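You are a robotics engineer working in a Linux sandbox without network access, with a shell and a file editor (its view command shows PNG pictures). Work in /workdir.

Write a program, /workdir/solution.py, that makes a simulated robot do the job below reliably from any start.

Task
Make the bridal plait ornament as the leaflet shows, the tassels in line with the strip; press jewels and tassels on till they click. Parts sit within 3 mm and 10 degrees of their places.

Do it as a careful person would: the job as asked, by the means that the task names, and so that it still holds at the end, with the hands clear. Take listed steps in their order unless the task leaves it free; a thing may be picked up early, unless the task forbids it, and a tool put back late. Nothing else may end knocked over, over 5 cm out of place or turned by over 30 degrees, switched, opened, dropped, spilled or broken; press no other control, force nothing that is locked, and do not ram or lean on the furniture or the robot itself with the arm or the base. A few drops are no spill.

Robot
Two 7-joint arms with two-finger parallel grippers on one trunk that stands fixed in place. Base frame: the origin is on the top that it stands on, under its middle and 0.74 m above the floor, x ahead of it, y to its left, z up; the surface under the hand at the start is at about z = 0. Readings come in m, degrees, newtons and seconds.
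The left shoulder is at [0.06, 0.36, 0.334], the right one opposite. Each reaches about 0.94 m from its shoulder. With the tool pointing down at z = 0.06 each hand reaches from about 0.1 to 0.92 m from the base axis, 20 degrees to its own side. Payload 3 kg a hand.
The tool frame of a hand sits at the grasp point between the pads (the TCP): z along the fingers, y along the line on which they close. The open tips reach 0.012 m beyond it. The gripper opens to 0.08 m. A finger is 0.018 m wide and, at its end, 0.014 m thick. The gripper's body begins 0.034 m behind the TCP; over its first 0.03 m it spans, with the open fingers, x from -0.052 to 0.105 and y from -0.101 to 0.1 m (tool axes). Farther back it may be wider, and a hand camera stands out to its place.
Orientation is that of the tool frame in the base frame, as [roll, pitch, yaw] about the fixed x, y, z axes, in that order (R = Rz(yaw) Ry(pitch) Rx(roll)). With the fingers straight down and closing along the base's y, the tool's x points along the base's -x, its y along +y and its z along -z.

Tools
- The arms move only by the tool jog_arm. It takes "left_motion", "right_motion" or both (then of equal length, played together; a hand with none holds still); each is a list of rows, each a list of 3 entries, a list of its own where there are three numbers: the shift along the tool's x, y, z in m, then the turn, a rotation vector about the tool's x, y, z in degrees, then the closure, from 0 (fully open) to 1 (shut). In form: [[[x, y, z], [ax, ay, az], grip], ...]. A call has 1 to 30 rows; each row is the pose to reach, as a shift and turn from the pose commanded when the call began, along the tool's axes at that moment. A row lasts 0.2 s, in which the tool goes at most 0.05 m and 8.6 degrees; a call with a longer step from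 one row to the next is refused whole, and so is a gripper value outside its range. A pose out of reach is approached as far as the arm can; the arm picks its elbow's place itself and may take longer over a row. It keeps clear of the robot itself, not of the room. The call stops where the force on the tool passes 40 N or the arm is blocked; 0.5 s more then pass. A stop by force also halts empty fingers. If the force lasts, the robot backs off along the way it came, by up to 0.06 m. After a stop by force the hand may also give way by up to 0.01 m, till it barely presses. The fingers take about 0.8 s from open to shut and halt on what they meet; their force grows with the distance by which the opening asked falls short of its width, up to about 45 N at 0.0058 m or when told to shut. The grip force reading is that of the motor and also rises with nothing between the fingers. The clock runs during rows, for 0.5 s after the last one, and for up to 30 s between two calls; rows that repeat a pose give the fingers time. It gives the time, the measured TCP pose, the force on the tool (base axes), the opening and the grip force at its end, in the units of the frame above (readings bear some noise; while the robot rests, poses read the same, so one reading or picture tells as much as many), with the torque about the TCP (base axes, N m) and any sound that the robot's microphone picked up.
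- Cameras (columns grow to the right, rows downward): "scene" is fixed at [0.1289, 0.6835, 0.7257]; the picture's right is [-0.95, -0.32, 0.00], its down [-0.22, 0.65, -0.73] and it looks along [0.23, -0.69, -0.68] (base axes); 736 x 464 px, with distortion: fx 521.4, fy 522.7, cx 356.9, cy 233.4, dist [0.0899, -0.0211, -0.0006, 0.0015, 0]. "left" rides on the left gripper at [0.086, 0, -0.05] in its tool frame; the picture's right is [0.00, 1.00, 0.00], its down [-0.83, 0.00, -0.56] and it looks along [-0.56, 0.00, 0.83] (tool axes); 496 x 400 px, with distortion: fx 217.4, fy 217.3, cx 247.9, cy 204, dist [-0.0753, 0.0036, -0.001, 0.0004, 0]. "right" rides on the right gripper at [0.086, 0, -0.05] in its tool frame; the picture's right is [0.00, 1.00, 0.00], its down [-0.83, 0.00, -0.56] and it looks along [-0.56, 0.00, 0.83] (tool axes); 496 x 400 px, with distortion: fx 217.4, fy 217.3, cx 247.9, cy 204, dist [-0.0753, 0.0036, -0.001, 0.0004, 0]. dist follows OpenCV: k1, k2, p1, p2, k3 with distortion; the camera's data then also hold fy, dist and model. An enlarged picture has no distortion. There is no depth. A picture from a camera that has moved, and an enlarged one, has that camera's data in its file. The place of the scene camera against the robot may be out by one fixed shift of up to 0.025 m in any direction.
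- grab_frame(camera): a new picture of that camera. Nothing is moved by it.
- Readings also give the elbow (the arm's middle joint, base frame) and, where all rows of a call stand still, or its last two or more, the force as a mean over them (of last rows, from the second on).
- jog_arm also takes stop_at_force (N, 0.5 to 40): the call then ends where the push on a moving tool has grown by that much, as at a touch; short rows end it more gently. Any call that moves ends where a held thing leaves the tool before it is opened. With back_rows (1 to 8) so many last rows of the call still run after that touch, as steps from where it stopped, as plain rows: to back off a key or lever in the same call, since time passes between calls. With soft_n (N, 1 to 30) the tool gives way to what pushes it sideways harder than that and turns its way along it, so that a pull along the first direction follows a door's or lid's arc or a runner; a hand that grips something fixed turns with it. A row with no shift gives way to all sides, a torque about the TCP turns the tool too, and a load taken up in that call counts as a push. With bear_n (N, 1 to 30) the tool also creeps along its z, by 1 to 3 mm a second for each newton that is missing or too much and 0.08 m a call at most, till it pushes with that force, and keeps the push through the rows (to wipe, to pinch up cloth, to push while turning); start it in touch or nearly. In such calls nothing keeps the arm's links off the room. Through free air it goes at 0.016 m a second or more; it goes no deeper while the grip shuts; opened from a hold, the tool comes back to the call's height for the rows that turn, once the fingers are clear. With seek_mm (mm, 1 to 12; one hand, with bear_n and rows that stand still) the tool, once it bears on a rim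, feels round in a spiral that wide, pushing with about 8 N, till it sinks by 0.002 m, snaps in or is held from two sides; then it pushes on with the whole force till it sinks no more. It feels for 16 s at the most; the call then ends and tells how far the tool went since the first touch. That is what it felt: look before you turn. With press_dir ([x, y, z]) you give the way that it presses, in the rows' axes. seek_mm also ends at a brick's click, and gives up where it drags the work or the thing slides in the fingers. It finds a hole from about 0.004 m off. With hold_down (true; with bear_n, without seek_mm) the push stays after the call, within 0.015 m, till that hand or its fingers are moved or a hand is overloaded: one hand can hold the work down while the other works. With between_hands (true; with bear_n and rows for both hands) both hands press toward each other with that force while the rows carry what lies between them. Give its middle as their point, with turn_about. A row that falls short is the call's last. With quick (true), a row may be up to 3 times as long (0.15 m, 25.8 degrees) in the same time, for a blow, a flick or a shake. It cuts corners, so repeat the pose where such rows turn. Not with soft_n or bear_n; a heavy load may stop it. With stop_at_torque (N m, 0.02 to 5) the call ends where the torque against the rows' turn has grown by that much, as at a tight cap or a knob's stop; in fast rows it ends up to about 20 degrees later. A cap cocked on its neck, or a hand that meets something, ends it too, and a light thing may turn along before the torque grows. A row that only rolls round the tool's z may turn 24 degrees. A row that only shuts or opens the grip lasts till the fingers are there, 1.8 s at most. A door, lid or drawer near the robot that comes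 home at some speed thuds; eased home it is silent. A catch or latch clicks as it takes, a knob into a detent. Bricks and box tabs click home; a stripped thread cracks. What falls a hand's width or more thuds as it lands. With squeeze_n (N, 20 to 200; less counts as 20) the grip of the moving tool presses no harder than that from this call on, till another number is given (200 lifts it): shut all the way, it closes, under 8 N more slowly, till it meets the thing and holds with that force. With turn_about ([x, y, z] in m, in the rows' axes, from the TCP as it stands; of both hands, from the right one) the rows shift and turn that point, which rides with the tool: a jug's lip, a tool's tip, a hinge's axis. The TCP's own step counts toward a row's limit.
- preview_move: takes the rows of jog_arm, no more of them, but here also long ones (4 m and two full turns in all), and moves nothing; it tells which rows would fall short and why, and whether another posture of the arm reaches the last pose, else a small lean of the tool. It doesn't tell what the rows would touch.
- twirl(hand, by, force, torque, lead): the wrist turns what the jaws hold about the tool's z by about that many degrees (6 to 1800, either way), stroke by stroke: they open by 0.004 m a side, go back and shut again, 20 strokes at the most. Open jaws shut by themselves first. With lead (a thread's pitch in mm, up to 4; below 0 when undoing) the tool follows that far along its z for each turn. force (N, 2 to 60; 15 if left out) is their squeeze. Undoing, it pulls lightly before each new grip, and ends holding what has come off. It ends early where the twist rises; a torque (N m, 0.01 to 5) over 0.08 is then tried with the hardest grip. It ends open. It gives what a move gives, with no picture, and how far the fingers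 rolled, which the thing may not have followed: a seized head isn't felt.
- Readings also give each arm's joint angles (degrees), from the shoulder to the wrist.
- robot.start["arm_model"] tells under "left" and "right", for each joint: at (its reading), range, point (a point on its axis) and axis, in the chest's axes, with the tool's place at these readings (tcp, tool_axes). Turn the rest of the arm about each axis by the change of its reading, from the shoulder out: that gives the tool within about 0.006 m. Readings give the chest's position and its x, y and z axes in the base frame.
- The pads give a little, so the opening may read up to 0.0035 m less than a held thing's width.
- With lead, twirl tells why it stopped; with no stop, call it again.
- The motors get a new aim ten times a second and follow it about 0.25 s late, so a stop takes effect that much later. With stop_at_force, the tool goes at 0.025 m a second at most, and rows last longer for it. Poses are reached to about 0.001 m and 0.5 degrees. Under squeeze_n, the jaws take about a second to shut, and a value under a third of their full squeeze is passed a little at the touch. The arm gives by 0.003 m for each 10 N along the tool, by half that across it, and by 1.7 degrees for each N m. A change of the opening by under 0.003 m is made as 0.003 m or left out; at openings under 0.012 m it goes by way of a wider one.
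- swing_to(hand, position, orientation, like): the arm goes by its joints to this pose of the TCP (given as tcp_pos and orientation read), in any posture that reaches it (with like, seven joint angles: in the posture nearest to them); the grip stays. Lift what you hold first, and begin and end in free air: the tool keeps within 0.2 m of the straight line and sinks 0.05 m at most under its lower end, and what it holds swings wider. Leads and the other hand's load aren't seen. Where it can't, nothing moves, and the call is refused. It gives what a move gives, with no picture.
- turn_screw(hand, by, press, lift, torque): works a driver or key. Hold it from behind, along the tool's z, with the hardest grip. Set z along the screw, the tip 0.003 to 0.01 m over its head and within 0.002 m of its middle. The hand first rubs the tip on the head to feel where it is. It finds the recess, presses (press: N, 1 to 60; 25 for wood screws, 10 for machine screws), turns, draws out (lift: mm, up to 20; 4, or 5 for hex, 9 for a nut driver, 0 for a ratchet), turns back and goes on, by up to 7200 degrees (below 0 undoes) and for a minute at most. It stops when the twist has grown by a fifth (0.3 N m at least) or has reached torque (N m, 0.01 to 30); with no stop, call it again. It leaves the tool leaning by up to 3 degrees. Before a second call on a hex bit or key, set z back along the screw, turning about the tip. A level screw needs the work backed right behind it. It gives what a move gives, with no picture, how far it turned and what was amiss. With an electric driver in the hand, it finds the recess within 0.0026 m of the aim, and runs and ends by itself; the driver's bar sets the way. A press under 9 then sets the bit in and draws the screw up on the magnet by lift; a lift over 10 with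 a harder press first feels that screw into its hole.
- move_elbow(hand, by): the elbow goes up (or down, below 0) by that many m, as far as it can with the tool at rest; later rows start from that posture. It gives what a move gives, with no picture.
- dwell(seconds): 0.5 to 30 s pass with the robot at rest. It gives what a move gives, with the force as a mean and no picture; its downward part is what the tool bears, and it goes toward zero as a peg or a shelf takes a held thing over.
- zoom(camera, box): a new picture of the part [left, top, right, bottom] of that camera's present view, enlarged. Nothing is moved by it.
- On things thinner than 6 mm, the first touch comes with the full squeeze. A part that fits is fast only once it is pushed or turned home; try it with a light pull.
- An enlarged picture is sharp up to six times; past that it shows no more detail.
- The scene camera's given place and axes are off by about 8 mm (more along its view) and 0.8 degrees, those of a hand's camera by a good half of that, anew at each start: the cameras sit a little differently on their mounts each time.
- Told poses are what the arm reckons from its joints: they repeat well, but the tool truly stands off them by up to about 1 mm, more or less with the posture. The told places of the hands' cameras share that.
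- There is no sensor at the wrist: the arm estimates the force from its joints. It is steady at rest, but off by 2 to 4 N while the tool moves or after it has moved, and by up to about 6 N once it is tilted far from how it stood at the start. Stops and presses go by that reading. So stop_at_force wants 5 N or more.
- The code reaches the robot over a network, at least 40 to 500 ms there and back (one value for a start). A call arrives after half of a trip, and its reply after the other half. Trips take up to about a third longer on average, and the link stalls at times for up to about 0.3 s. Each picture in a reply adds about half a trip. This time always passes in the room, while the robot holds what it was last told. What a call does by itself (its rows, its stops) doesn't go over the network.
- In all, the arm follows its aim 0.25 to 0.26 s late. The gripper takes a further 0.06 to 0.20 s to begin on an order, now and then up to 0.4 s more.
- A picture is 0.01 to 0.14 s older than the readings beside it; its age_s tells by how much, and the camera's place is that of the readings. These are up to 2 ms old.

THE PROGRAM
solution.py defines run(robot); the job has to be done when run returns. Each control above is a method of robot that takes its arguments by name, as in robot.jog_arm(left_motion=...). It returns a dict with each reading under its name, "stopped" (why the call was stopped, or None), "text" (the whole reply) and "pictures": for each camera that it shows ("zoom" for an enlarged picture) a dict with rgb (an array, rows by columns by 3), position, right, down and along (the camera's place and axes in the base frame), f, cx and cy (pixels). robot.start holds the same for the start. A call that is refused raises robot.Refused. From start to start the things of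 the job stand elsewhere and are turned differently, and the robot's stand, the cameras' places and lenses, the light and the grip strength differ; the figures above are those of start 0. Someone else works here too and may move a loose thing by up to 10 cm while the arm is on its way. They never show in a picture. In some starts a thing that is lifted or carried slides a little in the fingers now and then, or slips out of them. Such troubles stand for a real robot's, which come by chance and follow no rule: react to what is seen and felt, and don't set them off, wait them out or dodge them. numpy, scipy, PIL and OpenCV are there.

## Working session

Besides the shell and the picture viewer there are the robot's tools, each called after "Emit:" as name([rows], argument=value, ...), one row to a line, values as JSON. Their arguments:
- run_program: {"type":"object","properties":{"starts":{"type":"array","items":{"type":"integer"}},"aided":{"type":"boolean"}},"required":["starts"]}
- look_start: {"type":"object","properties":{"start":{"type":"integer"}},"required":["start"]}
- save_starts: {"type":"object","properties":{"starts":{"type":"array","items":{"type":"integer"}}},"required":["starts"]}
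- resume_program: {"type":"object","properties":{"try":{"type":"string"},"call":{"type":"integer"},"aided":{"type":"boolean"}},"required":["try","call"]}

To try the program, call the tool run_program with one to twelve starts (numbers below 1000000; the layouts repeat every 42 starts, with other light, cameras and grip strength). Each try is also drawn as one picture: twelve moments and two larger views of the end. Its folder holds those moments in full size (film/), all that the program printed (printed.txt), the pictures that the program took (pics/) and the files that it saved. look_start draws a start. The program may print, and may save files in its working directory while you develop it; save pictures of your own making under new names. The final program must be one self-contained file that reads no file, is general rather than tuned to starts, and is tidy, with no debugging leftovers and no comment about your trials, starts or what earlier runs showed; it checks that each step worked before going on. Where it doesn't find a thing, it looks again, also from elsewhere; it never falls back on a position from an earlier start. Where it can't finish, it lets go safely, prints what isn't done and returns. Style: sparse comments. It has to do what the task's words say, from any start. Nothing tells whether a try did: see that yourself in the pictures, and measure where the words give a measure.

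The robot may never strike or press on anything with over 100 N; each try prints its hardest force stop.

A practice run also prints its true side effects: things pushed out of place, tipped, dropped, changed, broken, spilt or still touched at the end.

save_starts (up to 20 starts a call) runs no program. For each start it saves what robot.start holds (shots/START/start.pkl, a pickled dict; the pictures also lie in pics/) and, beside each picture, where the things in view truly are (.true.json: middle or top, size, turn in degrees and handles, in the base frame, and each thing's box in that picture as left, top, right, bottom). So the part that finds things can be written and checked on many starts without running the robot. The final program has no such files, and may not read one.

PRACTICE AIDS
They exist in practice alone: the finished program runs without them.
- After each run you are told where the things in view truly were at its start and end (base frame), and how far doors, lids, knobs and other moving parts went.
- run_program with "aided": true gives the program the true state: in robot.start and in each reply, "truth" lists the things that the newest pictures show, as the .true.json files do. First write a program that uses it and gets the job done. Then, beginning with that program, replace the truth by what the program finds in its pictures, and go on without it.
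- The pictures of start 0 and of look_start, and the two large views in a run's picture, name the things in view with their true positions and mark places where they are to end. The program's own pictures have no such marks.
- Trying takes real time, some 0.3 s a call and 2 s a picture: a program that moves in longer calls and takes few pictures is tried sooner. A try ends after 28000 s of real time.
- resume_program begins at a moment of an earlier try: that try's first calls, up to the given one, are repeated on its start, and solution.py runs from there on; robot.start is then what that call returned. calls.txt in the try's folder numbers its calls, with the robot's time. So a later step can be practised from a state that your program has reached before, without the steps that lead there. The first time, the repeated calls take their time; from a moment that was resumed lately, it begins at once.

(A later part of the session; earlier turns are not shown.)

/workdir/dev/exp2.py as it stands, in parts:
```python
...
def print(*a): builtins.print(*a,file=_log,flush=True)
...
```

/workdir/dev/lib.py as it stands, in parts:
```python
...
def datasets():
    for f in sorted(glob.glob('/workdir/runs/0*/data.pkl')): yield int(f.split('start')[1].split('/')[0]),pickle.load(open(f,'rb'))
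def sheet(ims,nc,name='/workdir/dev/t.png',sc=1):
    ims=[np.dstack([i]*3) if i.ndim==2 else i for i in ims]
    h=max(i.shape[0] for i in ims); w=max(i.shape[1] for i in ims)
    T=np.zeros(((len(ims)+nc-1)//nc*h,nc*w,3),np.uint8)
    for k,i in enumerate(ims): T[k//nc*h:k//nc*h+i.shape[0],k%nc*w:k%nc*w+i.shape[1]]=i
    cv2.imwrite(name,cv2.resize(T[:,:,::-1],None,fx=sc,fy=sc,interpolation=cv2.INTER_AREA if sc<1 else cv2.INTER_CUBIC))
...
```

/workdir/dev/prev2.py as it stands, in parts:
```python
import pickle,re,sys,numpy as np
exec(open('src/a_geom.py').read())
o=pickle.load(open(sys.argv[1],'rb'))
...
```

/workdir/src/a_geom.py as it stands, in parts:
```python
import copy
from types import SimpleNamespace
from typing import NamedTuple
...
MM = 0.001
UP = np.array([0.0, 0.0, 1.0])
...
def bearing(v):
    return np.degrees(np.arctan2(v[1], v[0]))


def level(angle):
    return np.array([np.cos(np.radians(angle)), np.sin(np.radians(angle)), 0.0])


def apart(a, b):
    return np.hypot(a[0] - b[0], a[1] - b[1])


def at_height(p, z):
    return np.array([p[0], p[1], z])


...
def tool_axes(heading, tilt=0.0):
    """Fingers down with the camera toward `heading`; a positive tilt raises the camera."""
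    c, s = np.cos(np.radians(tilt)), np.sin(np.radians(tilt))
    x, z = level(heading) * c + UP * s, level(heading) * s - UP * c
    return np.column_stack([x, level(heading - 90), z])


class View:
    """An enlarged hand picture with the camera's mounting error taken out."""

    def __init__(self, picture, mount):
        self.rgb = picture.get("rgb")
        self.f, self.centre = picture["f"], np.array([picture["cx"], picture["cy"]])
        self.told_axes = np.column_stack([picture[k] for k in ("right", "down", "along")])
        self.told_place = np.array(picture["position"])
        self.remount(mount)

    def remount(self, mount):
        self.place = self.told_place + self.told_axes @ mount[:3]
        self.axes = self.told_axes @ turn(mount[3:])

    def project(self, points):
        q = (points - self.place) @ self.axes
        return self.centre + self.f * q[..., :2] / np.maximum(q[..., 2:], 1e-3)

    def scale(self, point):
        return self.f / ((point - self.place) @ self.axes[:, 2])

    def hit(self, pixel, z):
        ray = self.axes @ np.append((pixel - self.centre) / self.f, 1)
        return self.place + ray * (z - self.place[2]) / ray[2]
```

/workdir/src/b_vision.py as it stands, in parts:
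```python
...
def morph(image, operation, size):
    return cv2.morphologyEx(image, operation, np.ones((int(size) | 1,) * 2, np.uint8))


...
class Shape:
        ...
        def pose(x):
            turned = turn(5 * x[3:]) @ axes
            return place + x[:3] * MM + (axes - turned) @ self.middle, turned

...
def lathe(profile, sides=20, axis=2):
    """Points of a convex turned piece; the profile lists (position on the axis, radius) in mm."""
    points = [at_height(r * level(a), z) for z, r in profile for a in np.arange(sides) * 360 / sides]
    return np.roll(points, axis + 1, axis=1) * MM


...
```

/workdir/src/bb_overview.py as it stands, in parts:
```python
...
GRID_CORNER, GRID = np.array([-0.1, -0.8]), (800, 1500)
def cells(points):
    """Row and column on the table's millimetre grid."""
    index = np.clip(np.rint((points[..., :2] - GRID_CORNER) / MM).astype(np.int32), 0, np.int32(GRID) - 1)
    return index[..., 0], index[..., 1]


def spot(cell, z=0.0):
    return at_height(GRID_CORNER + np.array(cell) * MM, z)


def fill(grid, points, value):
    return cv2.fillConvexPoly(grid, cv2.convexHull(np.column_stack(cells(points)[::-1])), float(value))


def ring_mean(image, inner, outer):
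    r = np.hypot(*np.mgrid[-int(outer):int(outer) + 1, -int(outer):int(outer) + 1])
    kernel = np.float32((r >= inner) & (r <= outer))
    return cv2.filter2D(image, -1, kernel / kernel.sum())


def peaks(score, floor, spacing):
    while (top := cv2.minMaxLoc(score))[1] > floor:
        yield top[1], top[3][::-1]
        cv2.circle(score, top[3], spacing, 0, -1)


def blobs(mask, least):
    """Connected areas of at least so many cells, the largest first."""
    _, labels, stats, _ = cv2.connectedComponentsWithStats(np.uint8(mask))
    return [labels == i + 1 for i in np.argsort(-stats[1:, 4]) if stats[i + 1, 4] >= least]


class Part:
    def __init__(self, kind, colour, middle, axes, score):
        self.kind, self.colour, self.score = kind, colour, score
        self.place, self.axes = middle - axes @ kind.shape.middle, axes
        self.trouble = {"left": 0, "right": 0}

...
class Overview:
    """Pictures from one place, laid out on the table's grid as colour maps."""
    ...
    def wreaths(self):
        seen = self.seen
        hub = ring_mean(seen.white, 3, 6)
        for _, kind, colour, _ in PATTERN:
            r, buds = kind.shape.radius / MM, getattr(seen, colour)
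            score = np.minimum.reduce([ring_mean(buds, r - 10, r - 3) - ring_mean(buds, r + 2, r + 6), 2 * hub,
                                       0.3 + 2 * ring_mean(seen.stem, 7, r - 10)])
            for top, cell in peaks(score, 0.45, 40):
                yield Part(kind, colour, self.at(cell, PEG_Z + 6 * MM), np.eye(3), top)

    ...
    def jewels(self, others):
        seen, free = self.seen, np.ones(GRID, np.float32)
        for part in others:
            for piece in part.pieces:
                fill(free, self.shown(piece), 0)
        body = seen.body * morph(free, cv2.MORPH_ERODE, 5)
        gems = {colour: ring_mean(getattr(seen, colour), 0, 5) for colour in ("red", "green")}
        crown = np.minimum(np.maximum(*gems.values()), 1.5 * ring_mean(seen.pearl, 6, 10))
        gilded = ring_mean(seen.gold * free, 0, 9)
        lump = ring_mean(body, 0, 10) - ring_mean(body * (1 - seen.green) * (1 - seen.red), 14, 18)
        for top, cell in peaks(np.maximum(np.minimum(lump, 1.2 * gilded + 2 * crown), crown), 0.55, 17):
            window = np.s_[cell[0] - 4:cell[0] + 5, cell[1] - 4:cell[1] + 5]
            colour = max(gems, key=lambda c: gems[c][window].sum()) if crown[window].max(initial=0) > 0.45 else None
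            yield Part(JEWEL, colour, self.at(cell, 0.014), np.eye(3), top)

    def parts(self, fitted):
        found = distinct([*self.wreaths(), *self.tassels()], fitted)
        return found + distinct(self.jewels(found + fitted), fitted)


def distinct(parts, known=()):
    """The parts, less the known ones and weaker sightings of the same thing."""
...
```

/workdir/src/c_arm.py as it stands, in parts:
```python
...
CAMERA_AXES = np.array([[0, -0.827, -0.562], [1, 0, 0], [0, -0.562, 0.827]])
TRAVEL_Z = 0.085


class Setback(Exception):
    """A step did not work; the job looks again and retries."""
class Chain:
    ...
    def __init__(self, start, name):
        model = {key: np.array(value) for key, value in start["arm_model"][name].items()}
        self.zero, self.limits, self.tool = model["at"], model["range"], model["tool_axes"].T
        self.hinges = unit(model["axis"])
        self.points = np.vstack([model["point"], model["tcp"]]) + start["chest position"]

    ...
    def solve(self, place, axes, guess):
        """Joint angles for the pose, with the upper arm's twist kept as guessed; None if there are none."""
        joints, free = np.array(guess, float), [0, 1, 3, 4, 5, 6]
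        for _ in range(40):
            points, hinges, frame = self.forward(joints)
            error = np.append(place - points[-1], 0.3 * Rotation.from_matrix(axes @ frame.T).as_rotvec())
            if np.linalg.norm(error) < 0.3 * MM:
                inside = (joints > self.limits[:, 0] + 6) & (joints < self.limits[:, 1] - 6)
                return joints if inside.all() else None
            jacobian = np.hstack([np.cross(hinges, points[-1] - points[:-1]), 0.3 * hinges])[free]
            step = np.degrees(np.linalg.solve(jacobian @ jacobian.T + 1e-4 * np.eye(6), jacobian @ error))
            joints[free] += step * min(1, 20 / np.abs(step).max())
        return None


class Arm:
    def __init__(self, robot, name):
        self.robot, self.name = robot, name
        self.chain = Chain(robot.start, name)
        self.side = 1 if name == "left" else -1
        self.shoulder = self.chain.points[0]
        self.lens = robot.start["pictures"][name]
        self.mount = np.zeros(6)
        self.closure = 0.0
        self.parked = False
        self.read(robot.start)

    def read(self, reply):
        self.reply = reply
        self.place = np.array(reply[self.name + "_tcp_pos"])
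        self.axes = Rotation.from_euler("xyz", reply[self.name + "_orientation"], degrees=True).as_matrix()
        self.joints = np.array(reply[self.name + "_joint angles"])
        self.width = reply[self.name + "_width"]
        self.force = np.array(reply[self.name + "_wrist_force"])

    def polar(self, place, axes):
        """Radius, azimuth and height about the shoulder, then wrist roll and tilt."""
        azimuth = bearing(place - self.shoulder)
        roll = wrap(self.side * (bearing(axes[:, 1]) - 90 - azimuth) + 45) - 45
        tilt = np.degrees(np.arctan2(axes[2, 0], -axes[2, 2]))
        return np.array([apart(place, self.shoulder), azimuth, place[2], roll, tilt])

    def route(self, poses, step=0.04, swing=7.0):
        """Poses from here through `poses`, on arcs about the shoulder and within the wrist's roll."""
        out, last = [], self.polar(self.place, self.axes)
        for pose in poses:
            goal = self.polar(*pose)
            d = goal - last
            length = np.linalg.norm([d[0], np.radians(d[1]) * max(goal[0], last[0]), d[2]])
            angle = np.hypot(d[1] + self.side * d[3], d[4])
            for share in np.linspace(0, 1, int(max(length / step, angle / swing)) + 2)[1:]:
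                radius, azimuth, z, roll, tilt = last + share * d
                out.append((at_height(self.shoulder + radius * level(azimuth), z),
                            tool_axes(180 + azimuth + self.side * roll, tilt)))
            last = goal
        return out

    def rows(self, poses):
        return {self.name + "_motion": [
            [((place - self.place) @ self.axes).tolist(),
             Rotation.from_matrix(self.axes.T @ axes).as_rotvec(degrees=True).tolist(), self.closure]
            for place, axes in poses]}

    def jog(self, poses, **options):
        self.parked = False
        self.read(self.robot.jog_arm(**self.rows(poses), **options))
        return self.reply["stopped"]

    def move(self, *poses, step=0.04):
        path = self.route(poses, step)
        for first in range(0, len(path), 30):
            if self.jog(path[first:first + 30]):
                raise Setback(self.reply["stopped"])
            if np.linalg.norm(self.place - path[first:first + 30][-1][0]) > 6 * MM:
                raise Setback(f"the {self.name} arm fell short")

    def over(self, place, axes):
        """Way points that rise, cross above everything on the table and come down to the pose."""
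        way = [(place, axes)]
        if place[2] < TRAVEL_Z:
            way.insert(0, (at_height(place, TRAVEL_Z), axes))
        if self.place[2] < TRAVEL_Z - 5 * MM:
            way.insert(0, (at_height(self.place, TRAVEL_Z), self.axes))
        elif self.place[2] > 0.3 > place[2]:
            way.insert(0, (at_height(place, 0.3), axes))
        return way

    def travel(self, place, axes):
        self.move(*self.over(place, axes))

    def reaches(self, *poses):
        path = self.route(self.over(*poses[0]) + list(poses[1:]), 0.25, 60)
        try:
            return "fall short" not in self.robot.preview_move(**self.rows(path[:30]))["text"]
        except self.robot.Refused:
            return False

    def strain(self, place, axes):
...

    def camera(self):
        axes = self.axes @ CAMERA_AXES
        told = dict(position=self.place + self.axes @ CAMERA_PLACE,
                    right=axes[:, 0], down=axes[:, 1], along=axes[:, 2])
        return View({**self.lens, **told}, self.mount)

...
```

View /workdir/dev/t.png

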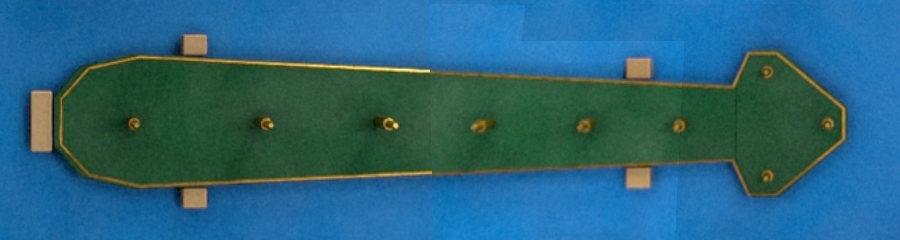

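```bash
cd /workdir && python - <<'E'
s=open('src/bb_overview.py').read()
s=s.replace('''        hub = ring_mean(seen.white, 3, 6)
''','''        hub = morph(ring_mean(seen.white, 3, 6), cv2.MORPH_DILATE, 9)
''').replace('''np.minimum.reduce([ring_mean(buds, r - 10, r - 3) - ring_mean(buds, r + 2, r + 6), 2 * hub,
                                       0.3 + 2 * ring_mean(seen.stem, 7, r - 10)])
            for top, cell in peaks(score, 0.45, 40):''','''np.minimum(ring_mean(buds, r - 7, r - 1) - ring_mean(buds, r + 2, r + 5), 2 * hub)
            stems = ring_mean(seen.stem, r - 14, r - 10) - ring_mean(seen.stem, r - 8, r - 3)
            for top, cell in peaks(np.minimum(score + stems / 2, 0.4 + 5 * stems), 0.55, 40):''')
i=s.index('        body = seen.body * morph(free'); j=s.index('            window =')
s=s[:i]+'''        solid = seen.body * (1 - seen.green) * (1 - seen.red) * morph(free, cv2.MORPH_ERODE, 5)
        gems = {colour: ring_mean(getattr(seen, colour) * (1 - seen.stem), 0, 5) for colour in ("red", "green")}
        crown = np.minimum(np.maximum(*gems.values()), 1.5 * ring_mean(seen.pearl, 6, 10))
        lump = ring_mean(solid, 0, 10) - ring_mean(solid, 14, 18) + 0.3 * crown
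        lump = np.minimum(lump, 1.2 * ring_mean(seen.gold * solid, 0, 9) + 2 * crown)
        for top, cell in peaks(np.maximum(lump, crown), 0.5, 17):
'''+s[j:]
s=s.replace("    def __init__(self, kind, colour, middle, axes, score):","    def __init__(self, kind, colour, middle, axes, score):")
open('src/bb_overview.py','w').write(s)

s=open('src/c_arm.py').read()
s=s.replace("TRAVEL_Z = 0.085\n","TRAVEL_Z = 0.072\nFULL_OPENING = 0.08\n")
s=s.replace('''        self.closure = 0.0
        self.parked = False
        self.read(robot.start)
''','''        self.opening = FULL_OPENING
        self.parked = False
        self.read(robot.start)
        self.aim = self.place, self.axes
''').replace('''        self.force = np.array(reply[self.name + "_wrist_force"])
''','').replace("self.polar(self.place, self.axes)","self.polar(*self.aim)")
i=s.index("    def rows("); j=s.index("    def camera(")
s=s[:i]+'''    def rows(self, poses):
        origin, frame = self.aim
        return {self.name + "_motion": [
            [((place - origin) @ frame).tolist(), Rotation.from_matrix(frame.T @ axes).as_rotvec(degrees=True).tolist(),
             1 - min(self.opening / FULL_OPENING, 1)] for place, axes in poses[:30]]}

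    def jog(self, poses, **options):
        self.parked = False
        self.read(self.robot.jog_arm(**self.rows(poses), **options))
        self.aim = poses[-1]
        if "as much as was asked" in (self.reply["stopped"] or ""):
            self.aim = at_height(self.aim[0], self.place[2]), self.aim[1]
        elif self.reply["stopped"]:
            self.aim = self.place, self.axes
            raise Setback(self.reply["stopped"])

    def move(self, *poses, step=0.04):
        path = self.route(poses, step)
        for first in range(0, len(path), 30):
            self.jog(path[first:first + 30])
            if np.linalg.norm(self.place - self.aim[0]) > 3 * MM:
                self.aim = self.place, self.axes
                raise Setback(f"the {self.name} arm fell short")

    def feel(self, z, force=9, step=0.003):
        """Go straight down to z, or until the tool meets that force."""
        place, axes = self.aim
        heights = np.linspace(place[2], z, min(int(abs(place[2] - z) / step) + 2, 31))[1:]
        self.jog([(at_height(place, height), axes) for height in heights], stop_at_force=force)

    def ease(self):
        """Take the load off a tool that is pressing down."""
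        if self.place[2] > self.aim[0][2] + MM:
            self.jog([(at_height(self.aim[0], self.place[2]), self.aim[1])])

    def grip(self, opening, squeeze=200):
        self.opening = opening
        self.jog([self.aim], squeeze_n=squeeze)

    def reaches(self, poses):
        try:
            return "fall short" not in self.robot.preview_move(**self.rows(self.route(poses, 0.2, 50)))["text"]
        except self.robot.Refused:
            return False

    def strain(self, place, axes):
        """How awkward a pose is for this arm: 0 is easy, infinite is out of range."""
        radius, _, _, roll, _ = self.polar(place - 0.21 * axes[:, 2], axes)
        room = np.linalg.norm(place - 0.28 * axes[:, 2] - self.shoulder * [1, -1, 1])
        if not (0.345 < radius < 0.785 and -195 < roll < 105 and room > 0.15):
            return np.inf
        excess = [(0.42 - radius) / 0.05, (radius - 0.72) / 0.05, (abs(roll + 45) - 115) / 30, (0.2 - room) / 0.04]
        return sum(max(value, 0) ** 2 for value in excess)

    def twist(self, pose, origin=None):
        return abs(self.polar(*pose)[3] - self.polar(*(origin or self.aim))[3])

    def raise_elbow(self):
        if abs(self.joints[2]) > 25:
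            with contextlib.suppress(self.robot.Refused):
                self.read(self.robot.move_elbow(hand=self.name, by=0.2))

    def swing(self, place, axes):
        """Go by the joints to a pose in free air, ending with the elbow up."""
        _, azimuth, _, roll, _ = self.polar(place, axes)
        joints = self.chain.solve(place, axes, [-self.side * azimuth, 20, 0, 125, 0, 45, roll])
        orientation = Rotation.from_matrix(axes).as_euler("xyz", degrees=True)
        try:
            self.read(self.robot.swing_to(hand=self.name, position=place.tolist(),
                                          orientation=orientation.tolist(), like=joints.tolist()))
        except self.robot.Refused:
            return self.move((place, axes))
        self.parked = False
        self.aim = (self.place, self.axes) if self.reply["stopped"] else (place, axes)
        if self.reply["stopped"]:
            raise Setback(self.reply["stopped"])

    def home(self, z):
        return np.array([0.29, -0.1 * self.side, z]), tool_axes(180 - 70 * self.side)

    def park(self):
        if not self.parked:
            self.opening = FULL_OPENING
            if self.place[2] < 0.33:
                self.move((at_height(self.aim[0], 0.34), self.aim[1]))
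            self.swing(at_height(self.shoulder + [0.47, 0, 0], 0.5), tool_axes(180))
            self.parked = True

'''+s[j:]
s=s.replace('''guessed; None if there are none."""''','''guessed."""''').replace('''            if np.linalg.norm(error) < 0.3 * MM:
                inside = (joints > self.limits[:, 0] + 6) & (joints < self.limits[:, 1] - 6)
                return joints if inside.all() else None
''','').replace("20 / np.abs(step).max())\n        return None","20 / (np.abs(step).max() + 1e-9))\n        return joints").replace('self.zero, self.limits, self.tool = model["at"], model["range"], model','self.zero, self.tool = model["at"], model')
open('src/c_arm.py','w').write(s)
s=open('src/a_geom.py').read().replace("import copy\n","import contextlib\nimport copy\nimport itertools\n")
s=s.replace("class View:",'''def heading_of(axes):
    return bearing(axes[:, 1]) + 90


def lean(axes):
    return np.degrees(np.arccos(np.clip(axes[2, 2], -1, 1)))


def relative(pose, frame):
    return (pose[0] - frame[0]) @ frame[1], frame[1].T @ pose[1]


def carried(pose, frame):
    return frame[0] + frame[1] @ pose[0], frame[1] @ pose[1]


class View:''')
open('src/a_geom.py','w').write(s)
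E
cat > src/d_room.py <<'E'

# ---------------------------------------------------------------- what the hand must keep clear of

def lattice(x, y, z, step):
    sides = [np.linspace(a, b, int(np.ceil(abs(b - a) / step)) + 1) for a, b in (x, y, z)]
    return np.array(list(itertools.product(*sides))) * MM


HAND_BODY = np.vstack([
    *[lattice((x, x), (-102, 102), (-34, -34), 6) for x in (-20, 0, 20)],
    lattice((-24, 24), (-102, 102), (-100, -55), 24), lattice((-52, -28), (-25, 25), (-44.5, -44.5), 7),
    lattice((-52, -52), (-25, 25), (-90, -52), 8), lattice((74, 98), (-22, 22), (-52, -52), 12),
    lattice((74, 106), (-22, 22), (-80, -62), 22), lattice((-65, 30), (-65, 65), (-140, -110), 35),
    lathe([(z, 48) for z in (-150, -200, -250, -290)], 12)])
FINGER = np.vstack([lattice((-9, 9), (0, thick), (z, z), 4.6)
                    for z, thick in ((12.4, 14), (8, 15), (3, 15), (-5, 16), (-15, 22), (-25, 27))])


def hand_points(opening):
    finger = FINGER + [0, opening / 2, 0]
    return np.vstack([HAND_BODY, finger, finger * [1, -1, 1]])


class Seat:
    """A place on the strip, and the part that has been fitted there."""

    def __init__(self, kind, colour, stud, z, pin_z, name, below=None):
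        self.kind, self.colour, self.stud, self.z, self.pin_z = kind, colour, stud, z, pin_z
        self.name, self.below, self.part = name, below, None


class Room:
    """Heights over the table's grid, from the overviews, the strip's pose and the parts."""

    def __init__(self, arms):
        self.bases = np.array([arm.shoulder for arm in arms])
        wreaths = [Seat(kind, colour, (along, 0), STRIP_Z, SHOULDER_Z, f"{colour} wreath on stud {i}")
                   for i, (along, kind, colour, _) in enumerate(PATTERN, 1)]
        jewels = [Seat(JEWEL, colour, (along, 0), 0.0308, SHOULDER_Z, f"{colour} jewel on stud {i}", wreaths[i - 1])
                  for i, (along, _, _, colour) in enumerate(PATTERN, 1)]
        tassels = [Seat(TASSEL, None, stud, 0.0205, COLLAR_Z, f"tassel {i}") for i, stud in enumerate(TASSEL_STUDS, 1)]
        self.seats, self.loose = wreaths + jewels + tassels, []
        self.origin = self.heading = None

    @property
    def fitted(self):
        return [seat.part for seat in self.seats if seat.part]

    def on_strip(self, along, across, z=0.0):
        return self.origin + (along * level(self.heading) + across * level(self.heading + 90)) * MM + z * UP

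    def outline(self, *profile):
        return np.array([self.on_strip(along, side * half) for along, half in profile for side in (1, -1)])

    def map_surroundings(self, overviews):
        """The wall and the table's end, the leaning leaflet, the cloth and the robot's own feet."""
        board = fill(np.zeros(GRID, np.float32), self.outline((-275, 135), (400, 135)), 1) > 0
        middle = cells(self.origin)[1]
        left = np.arange(GRID[1]) > cells(np.mean([overview.eye for overview in overviews], 0))[1]
        pale, red, green = (np.where(left, *[getattr(overview.seen, name) for overview in overviews]) * ~board
                            for name in ("pale", "red", "green"))
        self.tall = np.zeros(GRID, np.float32)
        beyond = pale[250:600].mean(0) > 0.6
        beyond[middle:] = np.maximum.accumulate(beyond[middle:])
        beyond[middle::-1] = np.maximum.accumulate(beyond[middle::-1])
        self.tall[:, beyond] = self.tall[-20:] = 0.3
        pale[:cells(self.origin)[0] + 125] = pale[:, beyond] = 0
        for leaflet in blobs(morph(morph(pale, cv2.MORPH_CLOSE, 9), cv2.MORPH_OPEN, 25) > 0.6, 6000):
            behind = np.cumsum(np.maximum.accumulate(leaflet), 0)
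            self.tall = np.maximum(self.tall, np.float32(np.minimum(behind * MM / 0.36, 0.27)))
        for cloth in blobs(morph(np.maximum(red, green), cv2.MORPH_CLOSE, 7) > 0.5, 3000):
            inside = cv2.distanceTransform(np.uint8(cloth), cv2.DIST_L2, 3)
            self.tall = np.maximum(self.tall, cloth * np.minimum(0.038 + 0.6 * MM * inside, 0.068))
        self.tall = morph(self.tall, cv2.MORPH_DILATE, 9)
        for centre, radius in [(base, 80) for base in self.bases] + [(np.array([-0.03, 0, 0]), 92)]:
            fill(self.tall, centre + lathe([(0, radius)], 32), 0.45)

    def refresh(self, without=None):
        self.ground = fill(np.zeros(GRID, np.float32), self.outline((-268, 130), (392, 130)), BOARD_Z)
        for profile in ([(-195, 9), (-180, 27), (-156, 33), (142, 19)], [(142, 19), (149, 36), (164, 36), (197, 8)],
                        [(-210, 15), (-195, 15)], [(-135, 44), (-123, 44)], [(88, 33), (100, 33)]):
            fill(self.ground, self.outline(*profile), STRIP_Z)
        pegs = [self.on_strip(along, -95) for along in range(-93, 333, 85)]
        for peg in pegs:
            fill(self.ground, peg + lathe([(0, 8)]), PEG_Z)
        pieces = [peg + lathe([(27, 3)]) for peg in pegs]
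        pieces += [self.on_strip(*seat.stud, seat.pin_z) + PIN.points for seat in self.seats]
        pieces += [piece for part in self.loose + self.fitted if part is not without for piece in part.pieces]
        relief = self.ground.copy()
        for piece in sorted(pieces, key=lambda piece: piece[:, 2].max()):
            fill(relief, piece, piece[:, 2].max())
        self.relief = np.maximum(morph(relief, cv2.MORPH_DILATE, 3), self.tall)

    def rise(self, points, place, axes):
        """How far the hand, given as its points, has to go up from this pose to clear everything."""
        points = points @ axes.T + place
        if np.linalg.norm(points[:len(HAND_BODY), None, :2] - self.bases[:, :2], axis=2).min() < 0.1:
            return np.inf
        return (self.relief[cells(points)] - points[:, 2]).max() + 1.3 * MM

    def free_spots(self, radius):
        """Level places on the board or the table with nothing within the radius."""
        size = 2 * radius / MM
        high, low = morph(self.relief, cv2.MORPH_DILATE, size), morph(self.relief, cv2.MORPH_ERODE, size)
        return [spot(cell, low[cell]) for cell in itertools.product(range(230, 560, 10), range(400, 1200, 25))
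                if high[cell] == low[cell] < STRIP_Z - MM]


# ---------------------------------------------------------------- choosing grasps

TILTS = (0, 15, -15, 30, -25, -33, 42, 52, 58)


class Plan(NamedTuple):
    """Take a part with the tool at `pick`; fit it, or set it down to take it anew, with the tool at `drop`."""
    cost: float
    arm: Arm
    handle: Handle
    opening: float
    pick: tuple
    drop: tuple = None
    fits: bool = False


def handle_headings(part, handle):
    across = part.axes[:, list(handle.across)]
    closing = np.linalg.svd(across[:2].T)[2][-1]
    for heading in bearing(closing) + 90 + np.arange(0, 360, 15):
        if np.abs(level(heading - 90) @ across).max() < (0.45 if part.kind.name == "wreath" else 0.25):
            yield heading, np.abs(level(heading - 90) @ across).max()


def picks(room, arm, part):
    """All grasps of the part that the arm can make without touching anything else."""
    for handle in part.kind.handles:
        centre = part.place + part.axes @ handle.centre * MM
        top = centre[2] + abs(part.axes[2] @ handle.ridge) * MM
        opening = min((handle.width + 9) * MM, FULL_OPENING)
        points = hand_points(opening)
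        for (heading, skew), tilt in itertools.product(handle_headings(part, handle), TILTS):
            axes = tool_axes(heading, tilt)
            cost = arm.strain(centre, axes) + abs(tilt) / 25 + 8 * skew + part.trouble[arm.name]
            for shift in (0, 3, -3) if cost < np.inf else ():
                place = centre - axes @ [shift, 0, handle.depth] * MM
                place[2] += max(room.rise(points, place, axes), 0)
                bite = (top - place[2] - (FINGER @ axes[2]).min()) / MM
                if bite > 2:
                    snug = max(room.rise(points, place + 3 * MM * level(a), axes) for a in (45, 135, 225, 315)) > MM
                    extra = abs(shift) / 3 + max(5 - bite, 0) + snug + arm.twist((place, axes)) / 150 * (not arm.parked)
                    yield Plan(cost + extra, arm, handle, opening, (place, axes))
                    if not snug:
                        break


def fitting(room, plan, part, seat):
    """The plan completed by the tool's pose on the seat, if the part can be fitted from this grasp."""
    offset, held = relative((part.place, part.axes), plan.pick)
    tilt = np.degrees(np.arctan2(held[0, 2], -held[2, 2]))
    loose_fit = part.kind.name == "wreath"
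    if not plan.handle.fits or abs(tilt) > (31 if loose_fit else 16) or (lean(part.axes) > 4 and not loose_fit):
        return None
    if part.kind is TASSEL:
        headings = [room.heading + 180 * (held[0, 0] < 0)]
    else:
        headings = room.heading + np.arange(0, 360, 15)
    options = []
    for heading in headings:
        axes = tool_axes(heading, tilt)
        place = room.on_strip(*seat.stud, seat.z) - axes @ offset
        short = max(room.rise(hand_points(plan.opening), place, axes), 0) if loose_fit else 0
        cost = max(plan.arm.strain(place, axes), plan.arm.strain(*beside(place, axes))) + abs(tilt) / 15
        cost += plan.arm.twist((place, axes), plan.pick) / 150 + 2 * abs(axes[:, 1] @ level(room.heading)) ** 3
        if short < 7 * MM and cost < np.inf and room.rise(HAND_BODY, *beside(place, axes)) < 0:
            options.append(plan._replace(cost=plan.cost + cost, drop=(place + short * UP, axes), fits=True))
    return min(options, key=lambda option: option.cost, default=None)


def beside(point, axes):
    """The pose from which the hand camera looks nearly straight down on the point."""
    return at_height(point - 0.068 * level(heading_of(axes)), TRAVEL_Z), axes


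def still_to_turn(kind, axes):
    """Cost of the regrasps that a part let go with these axes is likely to need."""
    settles = {"jewel": 40, "tassel": 24, "wreath": 60}[kind.name]
    return np.interp(lean(axes), [0, settles, settles + 8, 100, 125, 180], [0, 3, 12, 15, 28, 32])


def righting(plan, part):
    """The tool's tilts for setting the part down, each with its cost, the best first."""
    held = plan.pick[1].T @ part.axes
    return sorted((still_to_turn(part.kind, tool_axes(0, tilt) @ held) + abs(tilt) / 40, tilt) for tilt in TILTS)


def setting_down(room, plan, part, spots):
    """The plan completed by a free place where the part ends as near to upright as this grasp allows."""
    offset, held = relative((part.place, part.axes), plan.pick)
    hand, load = hand_points(plan.opening), part.kind.shape.points @ held.T + offset
    options = []
    for cost, tilt in righting(plan, part)[:2]:
        for (spot_cost, place), heading in itertools.product(spots, range(0, 360, 30)):
            axes = tool_axes(heading, tilt)
            place = at_height(place - axes @ (offset + held @ part.kind.shape.middle),
                              place[2] - (load @ axes[2]).min() + 0.5 * MM)
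            options.append((cost + spot_cost + plan.arm.strain(place, axes), place, axes))
    best = None
    for cost, place, axes in sorted(options, key=lambda option: option[0]):
        if cost == np.inf or best and plan.cost + cost > best.cost:
            break
        fall = max(room.rise(hand, place, axes), 0)
        cost += fall / (3 * MM) + plan.arm.twist((place, axes), plan.pick) / 150
        if lean(axes @ held) > 45:
            again = [tool_axes(heading_of(axes), tilt) for tilt in (52, -33)]
            cost += sum(min(plan.arm.strain(place, a), 4) + 4 * (room.rise(hand, place, a) > 4 * MM) for a in again)
        if fall < 10 * MM and not (best and plan.cost + cost > best.cost):
            best = plan._replace(cost=plan.cost + cost, drop=(place + fall * UP, axes))
    return best


def ranked_spots(room, arms, part, seat):
    """Free places, each with the cost of fitting the part from there later."""
    def ease(arm, point):
        return min(arm.strain(point, tool_axes(bearing(arm.shoulder - point))), 6)

    stud, spots = room.on_strip(*seat.stud, seat.z), []
    for margin, penalty in ((0.03, 0), (0.012, 1.5)):
        spots += [(5 + penalty + 3 * apart(place, part.middle) + min(ease(a, place) + ease(a, stud) for a in arms), place)
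                  for place in room.free_spots(part.kind.shape.radius + margin)]
    kept = []
    for cost, place in sorted(spots, key=lambda entry: entry[0]):
        if all(apart(place, other) > 0.045 for _, other in kept):
            kept.append((cost, place))
    return kept


def plans(room, arms, part, seat):
    """Ways to bring the part nearer to its seat, the cheapest first."""
    room.refresh(without=part)
    spots, queue, order = None, [], itertools.count()
    for arm in arms:
        for plan in picks(room, arm, part):
            plan = plan._replace(cost=plan.cost + 1.5 * arm.parked)
            if (part.kind, part.colour) == (seat.kind, seat.colour):
                queue.append((plan.cost, next(order), plan._replace(fits=True)))
            queue.append((plan.cost + 5 + righting(plan, part)[0][0], next(order), plan))
    heapq.heapify(queue)
    tried = 0
    while queue:
        plan = heapq.heappop(queue)[2]
        if plan.drop:
            yield plan
            continue
        if plan.fits:
            plan = fitting(room, plan, part, seat)
        else:
            spots = spots or ranked_spots(room, arms, part, seat)
            plan, tried = setting_down(room, plan, part, spots), tried + 1
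        if plan:
            heapq.heappush(queue, (plan.cost - 0.1 * tried * (not plan.fits), next(order), plan))

E
sed -i 's/^import itertools/import heapq\nimport itertools/' src/a_geom.py
sed -i 's/if (part.kind, part.colour) == (seat.kind, seat.colour):/if part.kind is seat.kind and part.colour == seat.colour:/' src/d_room.py
cat > dev/ov1.py <<'E'
exec(open('/workdir/dev/lib.py').read())
M=pickle.load(open('/workdir/dev/mounts.pkl','rb')); ims=[]; R={}
for s,D in datasets():
    rb=SimpleNamespace(start=pickle.load(open(f'shots/{s}/start.pkl','rb'))); arms=[Arm(rb,'left'),Arm(rb,'right')]; room=Room(arms); room.origin,room.heading=at_height(D['X0'],0),90
    O=[Overview([View(p,M.get((s,arm),np.zeros(6))) for a,p in D['survey'] if a==arm]) for arm in ('left','right')]; room.map_surroundings(O)
    room.loose=[p for p in distinct(O[0].parts([])+O[1].parts([])) if not room.tall[cells(p.middle)]]; room.refresh(); R[s]=room.tall
    ims.append(cv2.applyColorMap(np.uint8(255*np.sqrt(np.clip(room.relief/0.2,0,1))),cv2.COLORMAP_TURBO)[::-1,::-1,::-1])
    T=[t for t in D['truth'] if t['name'].split()[-1] in('jewel','tassel','wreath')]; out=[]; F=[]
    for p in room.loose:
        t=min([t for t in T if p.kind.name in t['name']],key=lambda t:apart(t['centre'],p.middle)); d=apart(t['centre'],p.middle)*1000
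        if d<15: t['ok']=1; out.append(f"{p.kind.name[0]}{str(p.colour)[0]}{'' if p.kind.name!='wreath' else round(p.kind.shape.radius*2000-t['size'][0]*1000) or ''}:{p.score*100:.0f}/{d:.0f}")
        else: F.append(f"{p.kind.name[0]}{str(p.colour)[0]}{p.middle[:2]}{p.score:.2f}")
    print(s,*sorted(out),'\n   FALSE',*F[:8]); [print('   MISSED',t) for t in T if 'ok' not in t]
sheet(ims,4,sc=0.25)
E
python dev/ov1.py
```

```text
6 jN:99/1 jg:86/2 jg:91/5 jr:90/1 jr:92/1 jr:96/2 tN:100/5 tN:97/1 tN:98/5 wo:114/1 wo:98/1 wp:124/1 ww:111/2 ww:113/1 ww:129/2 
   FALSE jN[ 0.15 -0.21]0.89 jN[0.27 0.12]0.52 jN[ 0.15 -0.12]0.50
9 jN:86/6 jg:87/2 jg:89/3 jg:98/2 jr:88/0 jr:94/2 tN:100/3 tN:97/1 tN:99/2 wo:110/3 wo:98/2 wp:122/2 ww:104/2 ww:118/2 ww:126/2 
   FALSE jN[ 0.17 -0.21]0.81 jN[0.23 0.25]0.55
10 jN:99/3 jg:72/4 jg:91/1 jr:78/1 jr:86/2 jr:96/3 tN:97/2 tN:98/4 tN:99/5 wo:111/2 wo:99/2 wp:120/3 ww:102/3 ww:115/2 ww:129/2 
   FALSE jN[0.2  0.16]0.53
15 jg:89/1 jg:90/5 jg:91/2 jr:90/3 jr:93/3 jr:95/1 tN:100/2 tN:100/4 tN:99/3 wo:66/2 wo:99/2 wp:121/2 ww:115/1 ww:118/1 ww:98/0 
   FALSE jg[ 0.32 -0.03]0.60
18 jN:63/14 jN:72/5 jN:92/3 jg:89/2 jr:90/2 jr:95/3 jr:97/13 tN:98/0 tN:98/6 tN:99/5 wo:96/1 wo:98/1 wp:123/0 ww:105/1 ww:119/2 ww:126/2 
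   FALSE jN[0.18 0.16]0.51
25 jN:80/4 jN:81/2 jg:88/1 jr:91/3 jr:93/1 jr:96/14 tN:100/3 tN:100/4 tN:99/13 wo:118/2 wo:94/3 wp:124/2 ww:109/2 ww:120/2 ww:127/2 
   FALSE
3 jg:85/4 jg:85/4 jg:98/0 jr:65/3 jr:88/2 jr:97/5 tN:100/6 tN:97/3 tN:99/6 wo:111/3 wo:97/3 wp:119/3 ww:103/3 ww:114/3 ww:118/3 
   FALSE jN[0.2  0.21]0.59 jN[ 0.19 -0.13]0.52
31 jN:100/3 jN:100/3 jg:80/3 jr:89/2 jr:90/6 jr:95/4 tN:100/4 tN:97/2 tN:99/7 wo:87/3 wo:88/3 wp:121/3 ww:113/2 ww:124/3 ww:95/2 
   FALSE jN[0.47 0.26]0.53 jN[0.43 0.25]0.52 jN[0.46 0.24]0.51
34 jN:84/9 jg:91/14 jg:92/1 jg:95/7 jg:99/13 jr:89/11 jr:97/3 tN:100/3 tN:96/4 tN:99/4 wo:108/2 wo:92/2 wp:127/2 ww:118/3 ww:123/6 ww:97/3 
   FALSE jr[0.31 0.16]0.92 jN[0.44 0.24]0.62 jN[0.32 0.07]0.57 jN[0.47 0.25]0.51
37 jN:100/0 jg:84/2 jg:98/3 jr:93/3 jr:94/6 jr:95/6 tN:97/4 tN:99/1 tN:99/3 wo:111/1 wo:90/2 wp:121/1 ww:114/2 ww:125/1 ww:94/1 
   FALSE jN[0.44 0.24]0.62 jN[0.46 0.24]0.56
```

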